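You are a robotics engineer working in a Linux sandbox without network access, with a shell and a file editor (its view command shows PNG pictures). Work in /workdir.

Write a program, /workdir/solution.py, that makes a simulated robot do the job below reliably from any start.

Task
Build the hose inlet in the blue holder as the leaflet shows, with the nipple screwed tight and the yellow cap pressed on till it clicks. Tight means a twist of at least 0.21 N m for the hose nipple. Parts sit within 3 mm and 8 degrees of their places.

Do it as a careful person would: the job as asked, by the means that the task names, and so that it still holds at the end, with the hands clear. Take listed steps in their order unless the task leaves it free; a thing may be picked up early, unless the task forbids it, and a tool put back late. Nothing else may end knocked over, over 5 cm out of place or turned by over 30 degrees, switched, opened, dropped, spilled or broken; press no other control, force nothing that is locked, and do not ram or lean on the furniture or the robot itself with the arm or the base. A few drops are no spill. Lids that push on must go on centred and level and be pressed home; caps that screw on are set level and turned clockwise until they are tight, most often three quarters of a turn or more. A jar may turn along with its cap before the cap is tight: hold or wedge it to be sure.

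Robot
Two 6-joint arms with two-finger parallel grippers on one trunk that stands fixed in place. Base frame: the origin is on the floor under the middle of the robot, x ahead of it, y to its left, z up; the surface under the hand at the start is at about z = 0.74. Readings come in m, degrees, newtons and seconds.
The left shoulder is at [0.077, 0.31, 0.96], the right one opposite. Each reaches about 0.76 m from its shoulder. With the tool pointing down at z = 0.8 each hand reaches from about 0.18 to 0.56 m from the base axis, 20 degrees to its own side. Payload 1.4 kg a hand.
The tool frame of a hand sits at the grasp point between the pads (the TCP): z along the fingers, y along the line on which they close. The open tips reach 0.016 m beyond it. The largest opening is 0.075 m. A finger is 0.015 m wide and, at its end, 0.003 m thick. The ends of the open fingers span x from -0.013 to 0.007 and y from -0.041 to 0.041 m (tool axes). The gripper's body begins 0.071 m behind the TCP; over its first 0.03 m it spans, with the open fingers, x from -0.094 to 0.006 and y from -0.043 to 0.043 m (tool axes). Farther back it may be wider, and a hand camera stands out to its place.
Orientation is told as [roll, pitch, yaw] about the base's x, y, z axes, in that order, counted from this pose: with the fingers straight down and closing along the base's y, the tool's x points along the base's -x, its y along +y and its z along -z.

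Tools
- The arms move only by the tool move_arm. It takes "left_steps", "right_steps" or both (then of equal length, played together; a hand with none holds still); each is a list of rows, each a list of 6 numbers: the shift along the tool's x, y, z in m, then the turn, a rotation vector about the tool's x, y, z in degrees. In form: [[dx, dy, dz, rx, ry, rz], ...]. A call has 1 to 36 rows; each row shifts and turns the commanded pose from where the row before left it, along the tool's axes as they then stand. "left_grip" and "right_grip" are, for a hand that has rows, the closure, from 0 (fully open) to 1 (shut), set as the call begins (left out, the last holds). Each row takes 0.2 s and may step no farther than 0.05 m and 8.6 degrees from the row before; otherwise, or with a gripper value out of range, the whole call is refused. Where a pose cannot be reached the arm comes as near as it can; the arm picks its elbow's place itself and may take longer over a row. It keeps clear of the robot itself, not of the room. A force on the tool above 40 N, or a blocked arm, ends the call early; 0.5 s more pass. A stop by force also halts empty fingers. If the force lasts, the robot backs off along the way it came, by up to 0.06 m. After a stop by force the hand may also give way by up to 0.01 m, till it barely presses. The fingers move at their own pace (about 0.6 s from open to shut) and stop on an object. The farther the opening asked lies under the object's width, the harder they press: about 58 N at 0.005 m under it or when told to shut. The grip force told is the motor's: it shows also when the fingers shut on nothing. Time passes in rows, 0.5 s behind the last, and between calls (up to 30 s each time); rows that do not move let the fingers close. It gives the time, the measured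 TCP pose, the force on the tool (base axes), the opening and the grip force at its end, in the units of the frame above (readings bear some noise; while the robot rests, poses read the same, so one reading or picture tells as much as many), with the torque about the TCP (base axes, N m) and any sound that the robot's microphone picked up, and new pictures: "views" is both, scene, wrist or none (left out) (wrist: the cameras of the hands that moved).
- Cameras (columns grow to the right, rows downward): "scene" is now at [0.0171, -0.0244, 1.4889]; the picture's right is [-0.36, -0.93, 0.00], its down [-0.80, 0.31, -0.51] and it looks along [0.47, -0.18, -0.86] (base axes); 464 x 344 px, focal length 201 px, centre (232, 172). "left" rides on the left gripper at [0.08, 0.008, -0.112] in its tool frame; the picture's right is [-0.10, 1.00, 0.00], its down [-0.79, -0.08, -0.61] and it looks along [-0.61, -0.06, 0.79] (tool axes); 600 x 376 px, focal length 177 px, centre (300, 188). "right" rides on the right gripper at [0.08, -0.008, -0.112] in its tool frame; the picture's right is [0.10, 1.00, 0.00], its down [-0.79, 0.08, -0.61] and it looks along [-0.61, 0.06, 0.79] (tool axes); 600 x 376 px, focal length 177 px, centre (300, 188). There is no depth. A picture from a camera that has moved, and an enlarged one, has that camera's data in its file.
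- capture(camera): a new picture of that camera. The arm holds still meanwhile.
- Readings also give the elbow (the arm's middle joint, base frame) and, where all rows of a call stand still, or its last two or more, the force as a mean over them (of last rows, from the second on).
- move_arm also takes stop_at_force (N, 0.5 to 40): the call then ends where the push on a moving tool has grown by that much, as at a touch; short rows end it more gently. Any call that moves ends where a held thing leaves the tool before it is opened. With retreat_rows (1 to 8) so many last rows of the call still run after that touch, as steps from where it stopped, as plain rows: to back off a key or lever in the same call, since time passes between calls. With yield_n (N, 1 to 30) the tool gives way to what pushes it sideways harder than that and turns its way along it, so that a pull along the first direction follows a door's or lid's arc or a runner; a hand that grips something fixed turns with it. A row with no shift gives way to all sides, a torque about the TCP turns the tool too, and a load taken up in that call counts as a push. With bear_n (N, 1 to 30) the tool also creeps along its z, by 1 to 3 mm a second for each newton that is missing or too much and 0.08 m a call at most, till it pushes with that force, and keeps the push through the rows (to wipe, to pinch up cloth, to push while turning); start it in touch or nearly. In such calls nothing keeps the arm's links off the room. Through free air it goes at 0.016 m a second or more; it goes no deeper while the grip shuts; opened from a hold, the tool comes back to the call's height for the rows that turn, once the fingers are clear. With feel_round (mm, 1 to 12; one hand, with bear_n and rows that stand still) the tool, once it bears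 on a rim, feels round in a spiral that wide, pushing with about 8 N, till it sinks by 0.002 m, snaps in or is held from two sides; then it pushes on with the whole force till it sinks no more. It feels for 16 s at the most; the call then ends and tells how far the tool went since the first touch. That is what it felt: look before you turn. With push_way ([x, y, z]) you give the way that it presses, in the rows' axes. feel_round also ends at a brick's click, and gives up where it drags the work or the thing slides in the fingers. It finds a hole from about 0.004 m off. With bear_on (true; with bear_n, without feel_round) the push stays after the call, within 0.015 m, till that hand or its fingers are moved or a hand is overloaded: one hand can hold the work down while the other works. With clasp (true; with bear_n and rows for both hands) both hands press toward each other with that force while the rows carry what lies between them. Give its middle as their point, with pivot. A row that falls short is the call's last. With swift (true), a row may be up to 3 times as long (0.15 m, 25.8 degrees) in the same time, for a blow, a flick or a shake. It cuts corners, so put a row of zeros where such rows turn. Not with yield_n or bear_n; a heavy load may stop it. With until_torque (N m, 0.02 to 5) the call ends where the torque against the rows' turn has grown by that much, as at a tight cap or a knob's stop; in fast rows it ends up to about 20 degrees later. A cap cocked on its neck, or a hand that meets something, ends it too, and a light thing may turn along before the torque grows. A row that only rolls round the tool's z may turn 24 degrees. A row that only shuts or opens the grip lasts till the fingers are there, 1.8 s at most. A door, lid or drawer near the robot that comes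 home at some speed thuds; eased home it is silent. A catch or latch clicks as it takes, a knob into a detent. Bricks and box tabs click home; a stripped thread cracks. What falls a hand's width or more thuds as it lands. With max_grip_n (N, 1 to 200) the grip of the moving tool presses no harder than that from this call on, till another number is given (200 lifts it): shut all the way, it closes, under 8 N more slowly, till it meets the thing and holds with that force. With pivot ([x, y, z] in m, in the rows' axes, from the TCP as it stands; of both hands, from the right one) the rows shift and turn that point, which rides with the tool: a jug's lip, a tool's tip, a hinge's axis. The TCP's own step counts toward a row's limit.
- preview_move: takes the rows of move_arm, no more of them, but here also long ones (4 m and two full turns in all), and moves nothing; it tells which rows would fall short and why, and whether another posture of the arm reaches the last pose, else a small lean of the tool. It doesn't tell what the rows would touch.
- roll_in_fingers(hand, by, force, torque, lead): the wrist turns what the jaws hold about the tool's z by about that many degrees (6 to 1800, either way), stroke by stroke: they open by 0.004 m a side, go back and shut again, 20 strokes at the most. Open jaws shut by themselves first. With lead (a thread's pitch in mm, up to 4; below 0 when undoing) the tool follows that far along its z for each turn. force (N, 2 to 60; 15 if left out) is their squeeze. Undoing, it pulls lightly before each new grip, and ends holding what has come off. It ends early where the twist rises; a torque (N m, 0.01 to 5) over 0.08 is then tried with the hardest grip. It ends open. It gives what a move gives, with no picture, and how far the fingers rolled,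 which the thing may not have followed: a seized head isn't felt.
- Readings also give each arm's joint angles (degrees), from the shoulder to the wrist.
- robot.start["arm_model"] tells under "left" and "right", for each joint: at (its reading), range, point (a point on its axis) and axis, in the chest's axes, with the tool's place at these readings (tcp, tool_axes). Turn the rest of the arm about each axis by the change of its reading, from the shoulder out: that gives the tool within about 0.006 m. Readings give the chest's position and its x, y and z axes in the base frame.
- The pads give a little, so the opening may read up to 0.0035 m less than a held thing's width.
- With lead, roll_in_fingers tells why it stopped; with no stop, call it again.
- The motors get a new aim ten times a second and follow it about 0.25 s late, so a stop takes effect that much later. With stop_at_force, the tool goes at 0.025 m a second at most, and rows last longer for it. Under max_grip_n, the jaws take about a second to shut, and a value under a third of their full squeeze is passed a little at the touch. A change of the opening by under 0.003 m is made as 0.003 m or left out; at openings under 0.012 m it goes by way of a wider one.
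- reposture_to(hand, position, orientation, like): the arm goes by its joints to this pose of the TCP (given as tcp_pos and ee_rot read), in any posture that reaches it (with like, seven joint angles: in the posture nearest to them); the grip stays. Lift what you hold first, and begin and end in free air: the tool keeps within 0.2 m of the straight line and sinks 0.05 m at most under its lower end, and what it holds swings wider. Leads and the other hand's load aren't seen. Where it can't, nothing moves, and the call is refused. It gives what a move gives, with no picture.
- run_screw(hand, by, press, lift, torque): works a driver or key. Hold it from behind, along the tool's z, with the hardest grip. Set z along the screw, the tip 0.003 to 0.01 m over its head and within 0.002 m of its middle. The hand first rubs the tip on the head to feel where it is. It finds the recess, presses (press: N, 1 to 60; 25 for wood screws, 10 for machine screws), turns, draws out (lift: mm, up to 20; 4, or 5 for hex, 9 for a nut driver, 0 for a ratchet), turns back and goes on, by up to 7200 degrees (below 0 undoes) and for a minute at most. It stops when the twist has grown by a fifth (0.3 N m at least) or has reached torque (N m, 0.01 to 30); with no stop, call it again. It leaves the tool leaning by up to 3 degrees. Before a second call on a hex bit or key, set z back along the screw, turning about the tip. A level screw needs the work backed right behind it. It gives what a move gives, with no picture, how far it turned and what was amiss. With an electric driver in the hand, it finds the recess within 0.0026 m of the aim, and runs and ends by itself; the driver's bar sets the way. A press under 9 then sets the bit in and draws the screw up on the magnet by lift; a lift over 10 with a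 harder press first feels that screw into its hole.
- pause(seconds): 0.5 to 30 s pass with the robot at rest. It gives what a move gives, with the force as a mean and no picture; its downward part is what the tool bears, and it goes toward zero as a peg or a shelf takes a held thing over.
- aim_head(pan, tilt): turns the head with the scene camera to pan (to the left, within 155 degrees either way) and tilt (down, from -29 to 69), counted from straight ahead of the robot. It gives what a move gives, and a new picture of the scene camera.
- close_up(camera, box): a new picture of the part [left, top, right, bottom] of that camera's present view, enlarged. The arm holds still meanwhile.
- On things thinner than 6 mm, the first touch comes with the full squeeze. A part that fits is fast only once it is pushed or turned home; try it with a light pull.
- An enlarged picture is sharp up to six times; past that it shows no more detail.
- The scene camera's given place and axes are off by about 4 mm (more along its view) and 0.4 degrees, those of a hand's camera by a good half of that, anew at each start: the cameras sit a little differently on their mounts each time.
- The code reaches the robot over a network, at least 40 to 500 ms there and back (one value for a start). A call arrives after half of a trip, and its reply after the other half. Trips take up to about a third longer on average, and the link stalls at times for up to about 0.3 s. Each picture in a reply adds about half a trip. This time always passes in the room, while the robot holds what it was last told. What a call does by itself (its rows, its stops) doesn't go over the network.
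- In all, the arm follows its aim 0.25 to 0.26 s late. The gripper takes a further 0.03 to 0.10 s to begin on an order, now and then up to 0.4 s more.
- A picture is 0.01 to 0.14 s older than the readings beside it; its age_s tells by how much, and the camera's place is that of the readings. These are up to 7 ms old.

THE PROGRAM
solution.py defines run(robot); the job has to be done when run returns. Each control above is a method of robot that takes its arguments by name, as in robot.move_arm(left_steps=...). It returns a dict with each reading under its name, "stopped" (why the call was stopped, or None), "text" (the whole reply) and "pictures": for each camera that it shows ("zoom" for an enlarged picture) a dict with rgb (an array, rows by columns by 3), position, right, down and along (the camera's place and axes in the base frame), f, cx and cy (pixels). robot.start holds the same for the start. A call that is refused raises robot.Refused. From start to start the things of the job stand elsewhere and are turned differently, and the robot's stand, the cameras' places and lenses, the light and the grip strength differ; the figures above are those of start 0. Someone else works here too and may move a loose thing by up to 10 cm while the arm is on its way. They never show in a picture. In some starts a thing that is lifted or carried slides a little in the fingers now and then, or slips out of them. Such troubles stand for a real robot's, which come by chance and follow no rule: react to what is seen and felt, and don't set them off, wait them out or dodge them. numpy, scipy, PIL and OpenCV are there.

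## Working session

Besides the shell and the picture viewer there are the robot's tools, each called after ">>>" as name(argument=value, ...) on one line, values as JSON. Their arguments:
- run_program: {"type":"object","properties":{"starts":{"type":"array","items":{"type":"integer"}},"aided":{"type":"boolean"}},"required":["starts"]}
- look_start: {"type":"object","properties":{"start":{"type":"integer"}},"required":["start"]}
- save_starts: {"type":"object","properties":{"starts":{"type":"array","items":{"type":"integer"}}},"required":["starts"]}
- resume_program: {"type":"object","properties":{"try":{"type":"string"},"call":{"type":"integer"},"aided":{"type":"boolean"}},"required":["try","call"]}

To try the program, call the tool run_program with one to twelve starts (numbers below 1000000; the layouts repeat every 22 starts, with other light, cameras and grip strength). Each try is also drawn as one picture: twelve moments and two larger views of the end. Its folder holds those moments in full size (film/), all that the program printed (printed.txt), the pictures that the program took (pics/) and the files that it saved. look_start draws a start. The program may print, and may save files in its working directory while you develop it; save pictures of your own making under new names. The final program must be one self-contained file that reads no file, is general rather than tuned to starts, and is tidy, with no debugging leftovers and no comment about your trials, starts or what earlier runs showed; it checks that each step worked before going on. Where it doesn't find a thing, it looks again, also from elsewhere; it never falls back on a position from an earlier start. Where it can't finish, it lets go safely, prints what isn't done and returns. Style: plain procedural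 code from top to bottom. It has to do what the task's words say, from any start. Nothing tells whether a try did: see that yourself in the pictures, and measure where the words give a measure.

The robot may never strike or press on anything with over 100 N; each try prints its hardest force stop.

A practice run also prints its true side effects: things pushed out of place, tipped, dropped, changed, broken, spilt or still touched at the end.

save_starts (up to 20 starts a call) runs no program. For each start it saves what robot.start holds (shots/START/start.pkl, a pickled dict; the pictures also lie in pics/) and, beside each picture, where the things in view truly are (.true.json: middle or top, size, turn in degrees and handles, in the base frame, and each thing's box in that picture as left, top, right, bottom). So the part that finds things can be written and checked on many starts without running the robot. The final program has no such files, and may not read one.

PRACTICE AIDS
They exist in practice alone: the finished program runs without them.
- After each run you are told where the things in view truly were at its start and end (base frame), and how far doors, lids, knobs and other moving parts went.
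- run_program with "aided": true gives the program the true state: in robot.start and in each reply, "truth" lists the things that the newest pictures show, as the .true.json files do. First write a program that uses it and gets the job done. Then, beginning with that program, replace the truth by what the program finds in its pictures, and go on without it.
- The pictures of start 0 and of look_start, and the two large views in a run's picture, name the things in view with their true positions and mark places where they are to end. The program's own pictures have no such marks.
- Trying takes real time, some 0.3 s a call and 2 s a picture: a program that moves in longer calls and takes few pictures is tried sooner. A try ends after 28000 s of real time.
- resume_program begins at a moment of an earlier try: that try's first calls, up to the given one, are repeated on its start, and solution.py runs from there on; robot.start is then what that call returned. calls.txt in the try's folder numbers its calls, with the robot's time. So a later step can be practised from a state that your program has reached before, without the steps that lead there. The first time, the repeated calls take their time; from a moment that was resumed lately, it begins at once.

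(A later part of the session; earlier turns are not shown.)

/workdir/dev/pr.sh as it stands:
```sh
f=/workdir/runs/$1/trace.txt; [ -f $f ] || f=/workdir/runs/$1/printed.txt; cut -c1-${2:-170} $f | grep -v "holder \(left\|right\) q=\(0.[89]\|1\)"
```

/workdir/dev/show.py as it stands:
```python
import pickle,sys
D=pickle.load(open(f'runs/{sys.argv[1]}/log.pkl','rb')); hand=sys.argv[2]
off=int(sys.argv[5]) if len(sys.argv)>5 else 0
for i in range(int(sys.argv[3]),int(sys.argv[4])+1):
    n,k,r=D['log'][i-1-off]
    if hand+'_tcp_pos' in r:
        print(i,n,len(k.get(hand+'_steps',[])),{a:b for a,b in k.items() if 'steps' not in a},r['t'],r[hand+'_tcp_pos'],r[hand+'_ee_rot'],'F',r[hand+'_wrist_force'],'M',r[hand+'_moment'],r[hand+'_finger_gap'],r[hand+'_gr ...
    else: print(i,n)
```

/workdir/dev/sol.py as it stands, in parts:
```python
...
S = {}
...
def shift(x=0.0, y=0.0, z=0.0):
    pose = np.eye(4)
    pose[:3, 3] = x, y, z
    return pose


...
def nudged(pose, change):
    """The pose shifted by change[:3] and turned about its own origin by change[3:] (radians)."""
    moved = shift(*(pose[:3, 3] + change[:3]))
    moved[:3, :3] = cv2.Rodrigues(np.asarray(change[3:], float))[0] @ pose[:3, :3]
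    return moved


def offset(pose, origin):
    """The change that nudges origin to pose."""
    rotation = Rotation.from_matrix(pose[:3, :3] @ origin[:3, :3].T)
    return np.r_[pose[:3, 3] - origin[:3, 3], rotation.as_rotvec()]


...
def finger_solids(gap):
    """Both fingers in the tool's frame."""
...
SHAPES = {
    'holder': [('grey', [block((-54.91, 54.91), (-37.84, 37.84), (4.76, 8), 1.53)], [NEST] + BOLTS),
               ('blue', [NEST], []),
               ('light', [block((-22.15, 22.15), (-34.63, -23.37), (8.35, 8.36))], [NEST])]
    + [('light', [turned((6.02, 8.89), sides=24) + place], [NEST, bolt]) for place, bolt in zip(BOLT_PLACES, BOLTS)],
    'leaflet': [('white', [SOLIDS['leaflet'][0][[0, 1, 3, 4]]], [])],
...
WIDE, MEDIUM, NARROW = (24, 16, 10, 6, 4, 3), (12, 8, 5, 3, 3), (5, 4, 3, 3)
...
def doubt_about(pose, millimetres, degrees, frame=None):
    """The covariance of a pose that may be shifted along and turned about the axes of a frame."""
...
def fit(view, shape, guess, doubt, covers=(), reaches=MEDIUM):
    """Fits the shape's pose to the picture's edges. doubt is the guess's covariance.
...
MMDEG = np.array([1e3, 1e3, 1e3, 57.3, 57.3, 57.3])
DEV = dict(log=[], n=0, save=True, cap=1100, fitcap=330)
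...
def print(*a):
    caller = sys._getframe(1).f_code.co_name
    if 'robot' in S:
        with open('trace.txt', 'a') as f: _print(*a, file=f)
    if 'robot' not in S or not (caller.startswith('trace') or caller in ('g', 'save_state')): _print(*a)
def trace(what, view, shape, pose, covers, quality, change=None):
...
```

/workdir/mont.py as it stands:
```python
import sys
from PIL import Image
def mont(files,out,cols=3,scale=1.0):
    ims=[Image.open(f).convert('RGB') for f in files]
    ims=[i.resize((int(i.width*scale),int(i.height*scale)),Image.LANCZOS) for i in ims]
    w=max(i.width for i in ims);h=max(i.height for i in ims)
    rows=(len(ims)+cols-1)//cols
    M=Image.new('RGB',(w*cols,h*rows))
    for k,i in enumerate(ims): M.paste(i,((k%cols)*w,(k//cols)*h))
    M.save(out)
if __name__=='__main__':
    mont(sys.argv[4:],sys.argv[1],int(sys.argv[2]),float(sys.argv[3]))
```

View /workdir/runs/040_start39/film.png

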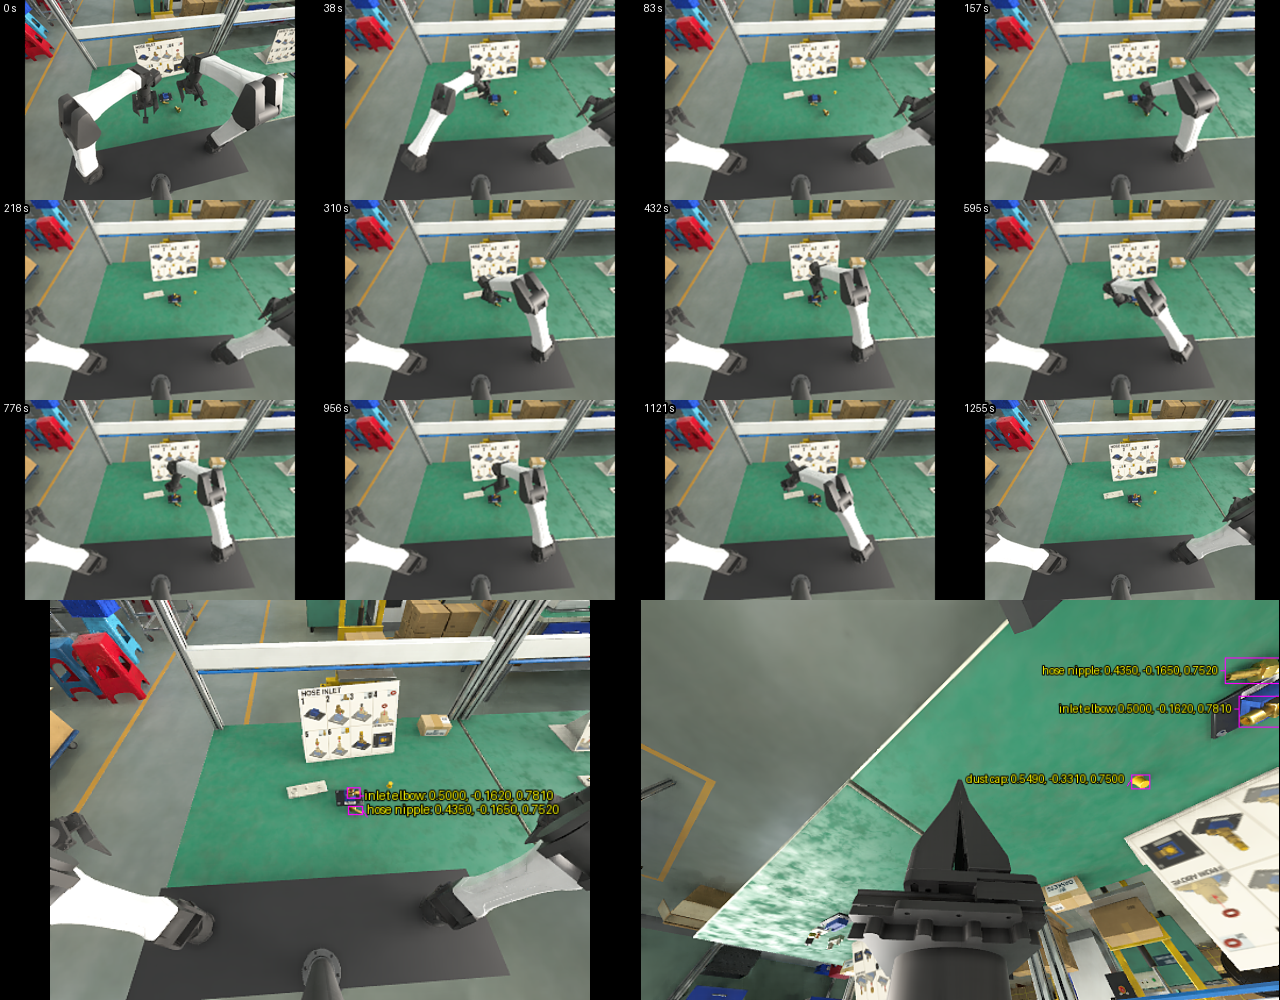

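```bash
cd /workdir && R=runs/040_start39; python mont.py /tmp/m.png 4 0.65 $R/fit_047.jpg $R/fit_054.jpg $R/fit_068.jpg $R/fit_071.jpg $R/fit_086.jpg $R/fit_110.jpg $R/fit_113.jpg $R/fit_116.jpg $R/fit_104.jpg $R/fit_120.jpg $R/fit_125.jpg $R/fit_130.jpg; grep -A32 "^STATE 3" $R/trace.txt | cut -c1-190 | tail -24; python dev/show.py 040_start39 right 343 362
```

```text
  [110] c343 held gasket right q=1.00 [-0.  0.  0. -0. -0.  0.]
  [111] c344 inlet right q=0.74 [-0.6  0.6  0.  -0.  -0.  -0.8]
  [112] c347 holder right q=0.90 [-0.7  0.9 -0.3  0.1  0.1  0.1]
  [113] c348 held gasket right q=0.91 [-0.3 -0.5 -0.  -0.1 -0.  -0.2]
  [114] c349 inlet right q=0.74 [-0.   1.5  0.1 -0.   0.  -1. ]
  c349 line_up 0.0156: off [ 0.2 -0.5  1.5 -0.1 -0.6 -0.3] lead [-0.9 -0.9 -2.6 -0.3  0.4 -0.1] F [0.0, 0.2, 1.1] M [-0.03, -0.01, 0.0] gap 0.0168 grip 11.1
  [115] c352 holder right q=0.88 [ 0.5 -0.8  0.2 -0.1  0.  -0.1]
  [116] c353 held gasket right q=1.00 [-0.   0.3  0.   0.1 -0.   0.4]
  [117] c354 inlet right q=0.76 [-0.2  0.9  0.   0.  -0.  -1.2]
  c354 line_up 0.0097: off [ 0.1  0.1  0.7 -0.  -0.  -0.1] lead [-0.4 -0.6 -2.7 -0.2  0.2 -0. ] F [0.3, -0.6, 0.9] M [-0.01, -0.03, 0.01] gap 0.0168 grip 10.3
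  [118] c361 holder right q=0.97 [0.6 2.2 1.  0.1 0.1 0.1]
  [119] c362 inlet right q=0.70 [-0.8  0.3  0.  -0.  -0.1 -0.5]
  [120] c363 socket gasket ring 0.57 outside 0.375
c363 NOTE gasket askew leans False
c363 NOTE inlet_grip right tilt 10.0 sweep 0
  [121] c366 holder right q=0.94 [ 0.1 -1.7 -1.  -0.   0.2 -0.1]
  [122] c367 inlet right q=0.77 [ 0.1 -0.7  1.2 -0.3 -0.4 -0.3]
  [123] c380 holder right q=0.96 [-0.2  2.9  0.4  0.1  0.1  0.3]
  [124] c381 inlet right q=0.66 [-0.2  0.4  0.  -0.   0.  -1.5]
  [125] c382 socket gasket ring 0.69 outside 0.221
c382 NOTE gasket askew leans False
c382 NOTE inlet_grip right tilt 10.0 sweep 0
  [126] c385 holder right q=0.99 [ 0.2 -1.1 -0.1  0.1  0.1 -0.1]
  [127] c386 inlet right q=0.91 [-0.3  0.4  0.  -0.  -0.  -0.1]
343 close_up
344 close_up
345 move_arm 4 {} 468.8 [0.4988, -0.1508, 0.8308] [-2.4, -31.3, 2.0] F [-0.8, -0.4, 1.1] M [-0.01, 0.03, -0.03] 0.0168 10.5 
346 move_arm 2 {} 469.9 [0.4992, -0.1514, 0.8247] [-2.8, -31.4, 1.8] F [0.0, 0.2, 1.1] M [-0.03, -0.01, 0.0] 0.0168 11.1 
347 close_up
348 close_up
349 close_up
350 move_arm 2 {} 472.5 [0.4985, -0.1512, 0.8184] [-2.8, -30.9, 2.0] F [-0.2, 0.0, 0.3] M [0.03, 0.02, 0.0] 0.0168 10.7 
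351 move_arm 1 {} 473.4 [0.4987, -0.1513, 0.8178] [-2.8, -30.8, 2.0] F [0.3, -0.6, 0.9] M [-0.01, -0.03, 0.01] 0.0168 10.3 
352 close_up
353 close_up
354 close_up
355 move_arm 1 {'right_grip': 0.5866666666666667, 'max_grip_n': 200} 476.0 [0.4995, -0.1506, 0.8181] [-2.7, -31.1, 2.0] F [-0.6, 0.8, 0.5] M [0.0, 0.0, -0.02] 0.0308 0.0 
356 move_arm 3 {} 477.3 [0.4971, -0.152, 0.8254] [-3.0, -30.3, 2.1] F [-0.3, -0.7, 0.2] M [0.01, -0.06, -0.02] 0.0308 0.1 
357 move_arm 2 {} 478.4 [0.4994, -0.1504, 0.8327] [-2.7, -30.9, 2.0] F [0.1, -0.4, -1.2] M [-0.01, -0.06, -0.01] 0.0308 0.1 
358 move_arm 2 {} 479.5 [0.4992, -0.1514, 0.8382] [-2.8, -30.8, 1.9] F [-0.9, -0.9, -1.3] M [-0.01, -0.03, -0.01] 0.0308 0.0 
359 move_arm 6 {} 481.4 [0.4989, -0.1504, 0.8665] [-2.7, -30.9, 2.0] F [-0.1, -0.3, -0.5] M [0.02, -0.04, -0.01] 0.0308 0.0 
360 move_arm 9 {} 483.9 [0.5689, -0.135, 0.8931] [-35.5, -11.2, 47.1] F [0.6, 0.3, -0.5] M [0.06, 0.05, 0.01] 0.0308 0.0 
361 close_up
362 close_up
```

View /tmp/m.png

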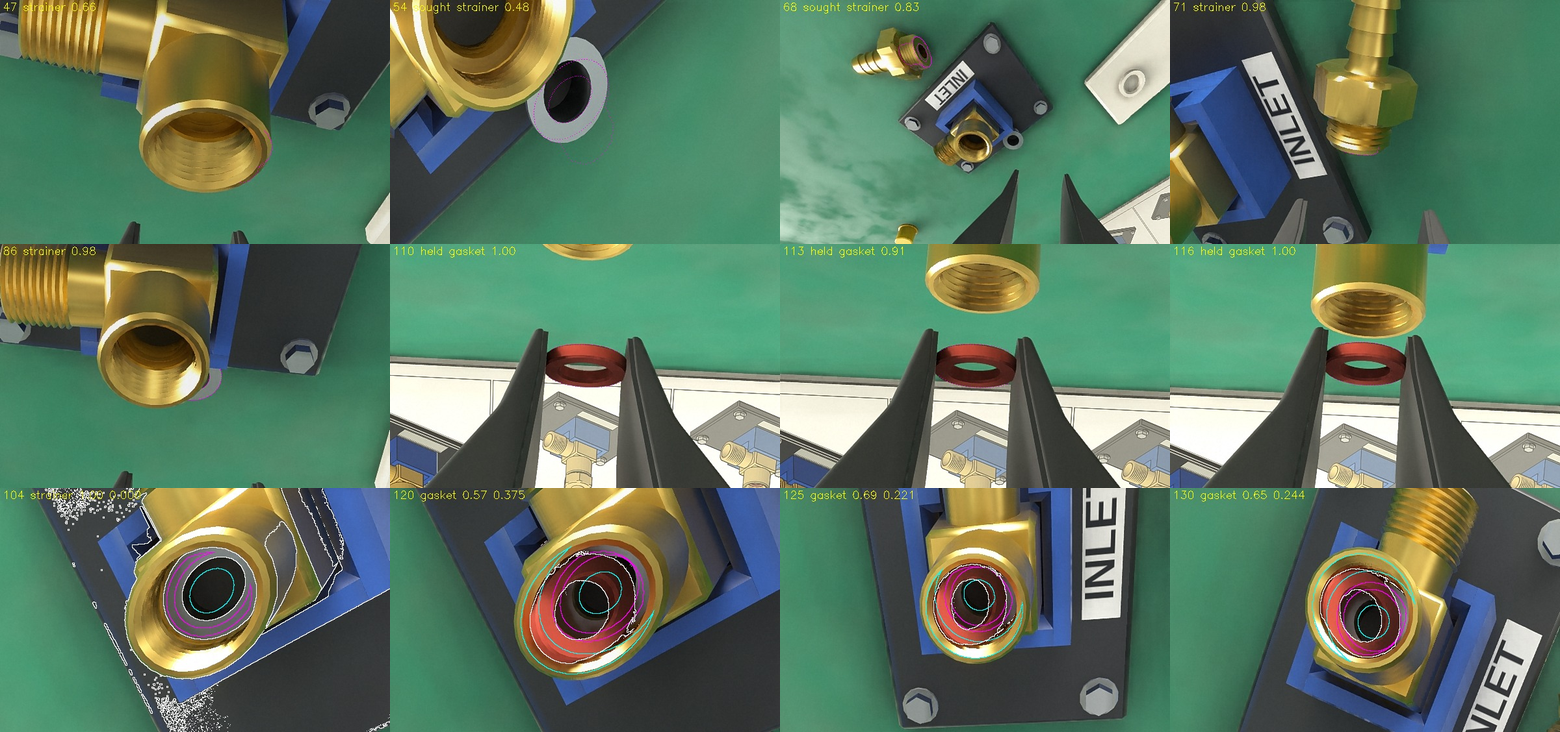

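```bash
cd /workdir && sh dev/pr.sh 040_start40 190 | grep -A24 "^STATE 4" | cut -c1-190; sh dev/pr.sh 040_start40 190 | grep -A24 "^STATE 2"; R=runs/040_start40; python mont.py /tmp/m.png 3 0.8 $R/fit_04[1-6].jpg
```

```text
STATE 4 call 94
  plan strainer cost 1.4 st 1/2 rank 0 slant 20 from [ 0.504 -0.166  0.766] tilt 20 to [ 0.549 -0.1    0.821] tilt 20
  [40] c97 strainer right q=0.92 [-1.6  0.   0.3  0.3 -0.3  1. ]
  [41] c100 strainer right q=0.85 [-0.5 -0.   0.3  0.1 -0.1  0.2]
  c104 at grip: off [ 0.1  0.   0.4 -0.2 -0.1  0. ] lead [-1.1 -0.6 -2.  -0.3  0.3 -0.2] F [0.0, 0.1, 0.6] M [0.04, -0.01, 0.01] gap 0.0304 grip 0.0
  c105 gripped: off [-0.   0.1 -0.5 -0.6 -0.   0. ] lead [-1.  -0.7 -1.2  0.1  0.3 -0.2] F [0.1, -0.3, 1.1] M [0.03, 0.02, 0.06] gap 0.0167 grip 12.1
  [42] c109 held strainer right q=0.46 [12.8 -2.2  2.   0.  22.6 -0.1]
  [43] c111 held strainer right q=0.41 [ 0.6 -0.2 -0.1  0.2  0.5 -0.2]
  [45] c113 held strainer right q=0.41 [ 0.4 -0.1 -0.5  0.2  1.5  0.3]
  [46] c114 inlet right q=0.90 [-0.5 -0.1  0.   0.  -0.  -0.5]
  [48] c117 held strainer right q=0.43 [ 0.2 -0.1 -0.4 -0.3  1.1 -0.5]
  [49] c118 inlet right q=0.92 [-0.5  0.1  0.1  0.  -0.  -0.5]
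  c118 line_up 0.0090: off [ 0.5  0.1  0.6 -0.9  1.2  0.1] lead [-0.7  0.1 -2.7  0.1  0.2 -0.2] F [-0.2, -0.5, -0.2] M [-0.01, -0.01, -0.01] gap 0.0167 grip 11.2
  [51] c123 held strainer right q=0.54 [ 0.2 -0.1 -0.4  0.2  1.  -0. ]
  [52] c124 inlet right q=0.93 [-0.8 -0.2  1.1 -4.8  0.1  0. ]
  c124 line_up -0.0152: off [ 0.7  1.4  5.1 -0.2 -0.5  0. ] lead [ -6.3  -3.7 -14.   -0.7   2.3   0.2] F [-3.1, -2.3, 3.8] M [0.03, 0.03, 0.04] gap 0.0167 grip 12.4
  [54] c129 held strainer right q=0.55 [ 0.3 -0.  -0.3 -0.4  0.7 -0.2]
  [55] c130 inlet right q=0.56 [-0.7  0.3  1.5 -7.6 -0.9  1.3]
  c130 line_up -0.0152: off [ 3.  -0.4  3.7  0.1 -0.5 -0.1] lead [-14.9  -6.7 -22.6  -1.5   4.4   0.2] F [0.1, 0.5, 2.5] M [0.04, -0.09, 0.03] gap 0.0167 grip 11.5
  [57] c139 held strainer right q=0.68 [  0.2  10.6 -18.3  -0.1  35.4  -0. ]
  [58] c140 inlet right q=0.39 [-1.3  0.1  1.6 -9.1 -0.   1.9]
  c140 line_up -0.0152: off [ -4.1   8.8   9.9 -17.6  30.9  -0.1] lead [-15.    0.3 -20.9  -0.9   3.8   0.7] F [-0.5, -1.1, 4.1] M [0.01, 0.0, -0.01] gap 0.0167 grip 11.7
  [59] c143 holder right q=0.52 [-1.3 -0.8 -1.2 -0.4  1.5 -3.5]
  [60] c144 holder right q=0.00 [-325.6 -234.9    0.     0.     0.     0. ]
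Trying again: the strainer cannot be seen against the holder
STATE 2 call 352
Trying again: there is no way to take the nipple
  [135] c356 board scene q=0.87 
  [136] c357 cap scene q=0.99 
  [137] c359 nipple scene q=0.77 
  [138] c362 sought nipple right q=0.90 
  [139] c363 sought nipple right q=0.79 
Trying again: there is no way to take the nipple
  [140] c367 board scene q=0.87 
  [141] c368 cap scene q=0.99 
  [142] c370 nipple scene q=0.76 
  [143] c373 sought nipple right q=0.90 
  [144] c374 sought nipple right q=0.80 
Trying again: there is no way to take the nipple
  [145] c378 board scene q=0.87 
  [146] c379 cap scene q=0.99 
  [147] c381 nipple scene q=0.75 
  [148] c384 sought nipple right q=0.91 
  [149] c385 sought nipple right q=0.79 
Trying again: there is no way to take the nipple
  [150] c389 board scene q=0.87 
  [151] c390 cap scene q=0.99 
  [152] c392 nipple scene q=0.77 
  [153] c395 sought nipple right q=0.89 
  [154] c396 sought nipple right q=0.80 
```

View /tmp/m.png

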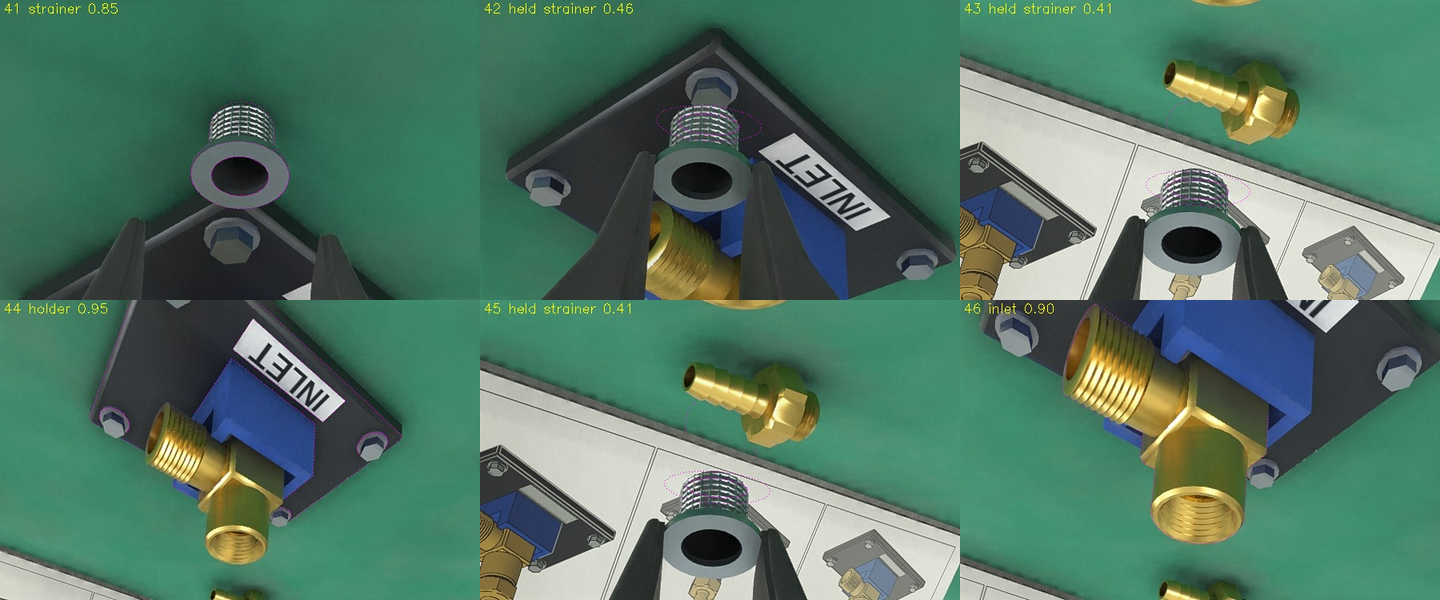

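```bash
cd /workdir && cat > /tmp/t.py <<'E'
import sys,pickle,glob,os; sys.path.insert(0,'dev')
from sol import *
import sol
d='runs/040_start40'
L=pickle.load(open(d+'/log.pkl','rb')); S.update(pickle.load(open(d+'/state_4.pkl','rb')))
F={f['n']:f for f in L['fits']}
f=F[42]; pads=f['tool']@shift(0,0,0.011)
o=np.array([12.8,-2.2,2.,0,22.6,-0.1])/MMDEG
p=inv(pads)@f['pose']; g=nudged(p,-o); print(g)
guess=pads@g
DEV['save']=True; os.chdir('/tmp'); DEV['n']=0
trace('guess',f['view'],SHAPES['strainer'],guess,f['covers'],0)
def doubt(start, scale=0.3):
    return doubt_about(start, (2 * scale, 0.3, scale), (0.5, 5 * scale, 1), pads)+doubt_about(start, 0, (0, 0, 3 + 3 * scale), start)
for r in (NARROW,MEDIUM,WIDE[1:],WIDE):
    pose,q,_=fit(f['view'],SHAPES['strainer'],guess,doubt(guess),f['covers'],r)
    trace('fit',f['view'],SHAPES['strainer'],pose,f['covers'],q,offset(inv(pads)@pose,g))
trace('fingers',f['view'],[('black',finger_solids(0.0167),[])],f['tool'],[],0)
E
python /tmp/t.py; python mont.py /tmp/m.png 3 0.9 /tmp/fit_00[1-6].jpg; grep -h "held strainer" runs/040_*/trace.txt | awk '{print $1,$2,$5,$6,$7,$8,$9,$10}' | awk -F'[][]' '{split($4,a," "); if (a[2]>1.2||a[2]<-1.2) print}' | head -20
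```

```text
[[-0.679 -0.653 -0.334  0.007]
 [-0.691  0.723 -0.008  0.003]
 [ 0.247  0.226 -0.942  0.014]
 [ 0.     0.     0.     1.   ]]
  [1] c0 guess right q=0.00 
  [2] c0 fit right q=0.16 [-0.1 -0.1 -0.   0.  -0.1  0. ]
  [3] c0 fit right q=0.16 [-0.1 -0.  -0.  -0.   0.2 -0.1]
  [4] c0 fit right q=0.16 [-0.1 -0.  -0.  -0.   0.2 -0.1]
  [5] c0 fit right q=0.16 [-0.1 -0.  -0.  -0.   0.2 -0.1]
  [6] c0 fingers right q=0.00 
[43] c110 right q=0.89 [-1.1 -3.4 1.5 1.1
[41] c104 right q=0.93 [-0.7 1.6 -0.1 -0.2
[65] c217 right q=0.86 [-1.1 2. 1.1 -1.
[42] c109 right q=0.46 [12.8 -2.2 2. 0.
[57] c139 right q=0.68 [ 0.2 10.6 -18.3
[44] c120 right q=0.93 [-0.3 -2.6 -0.4 -0.2
```

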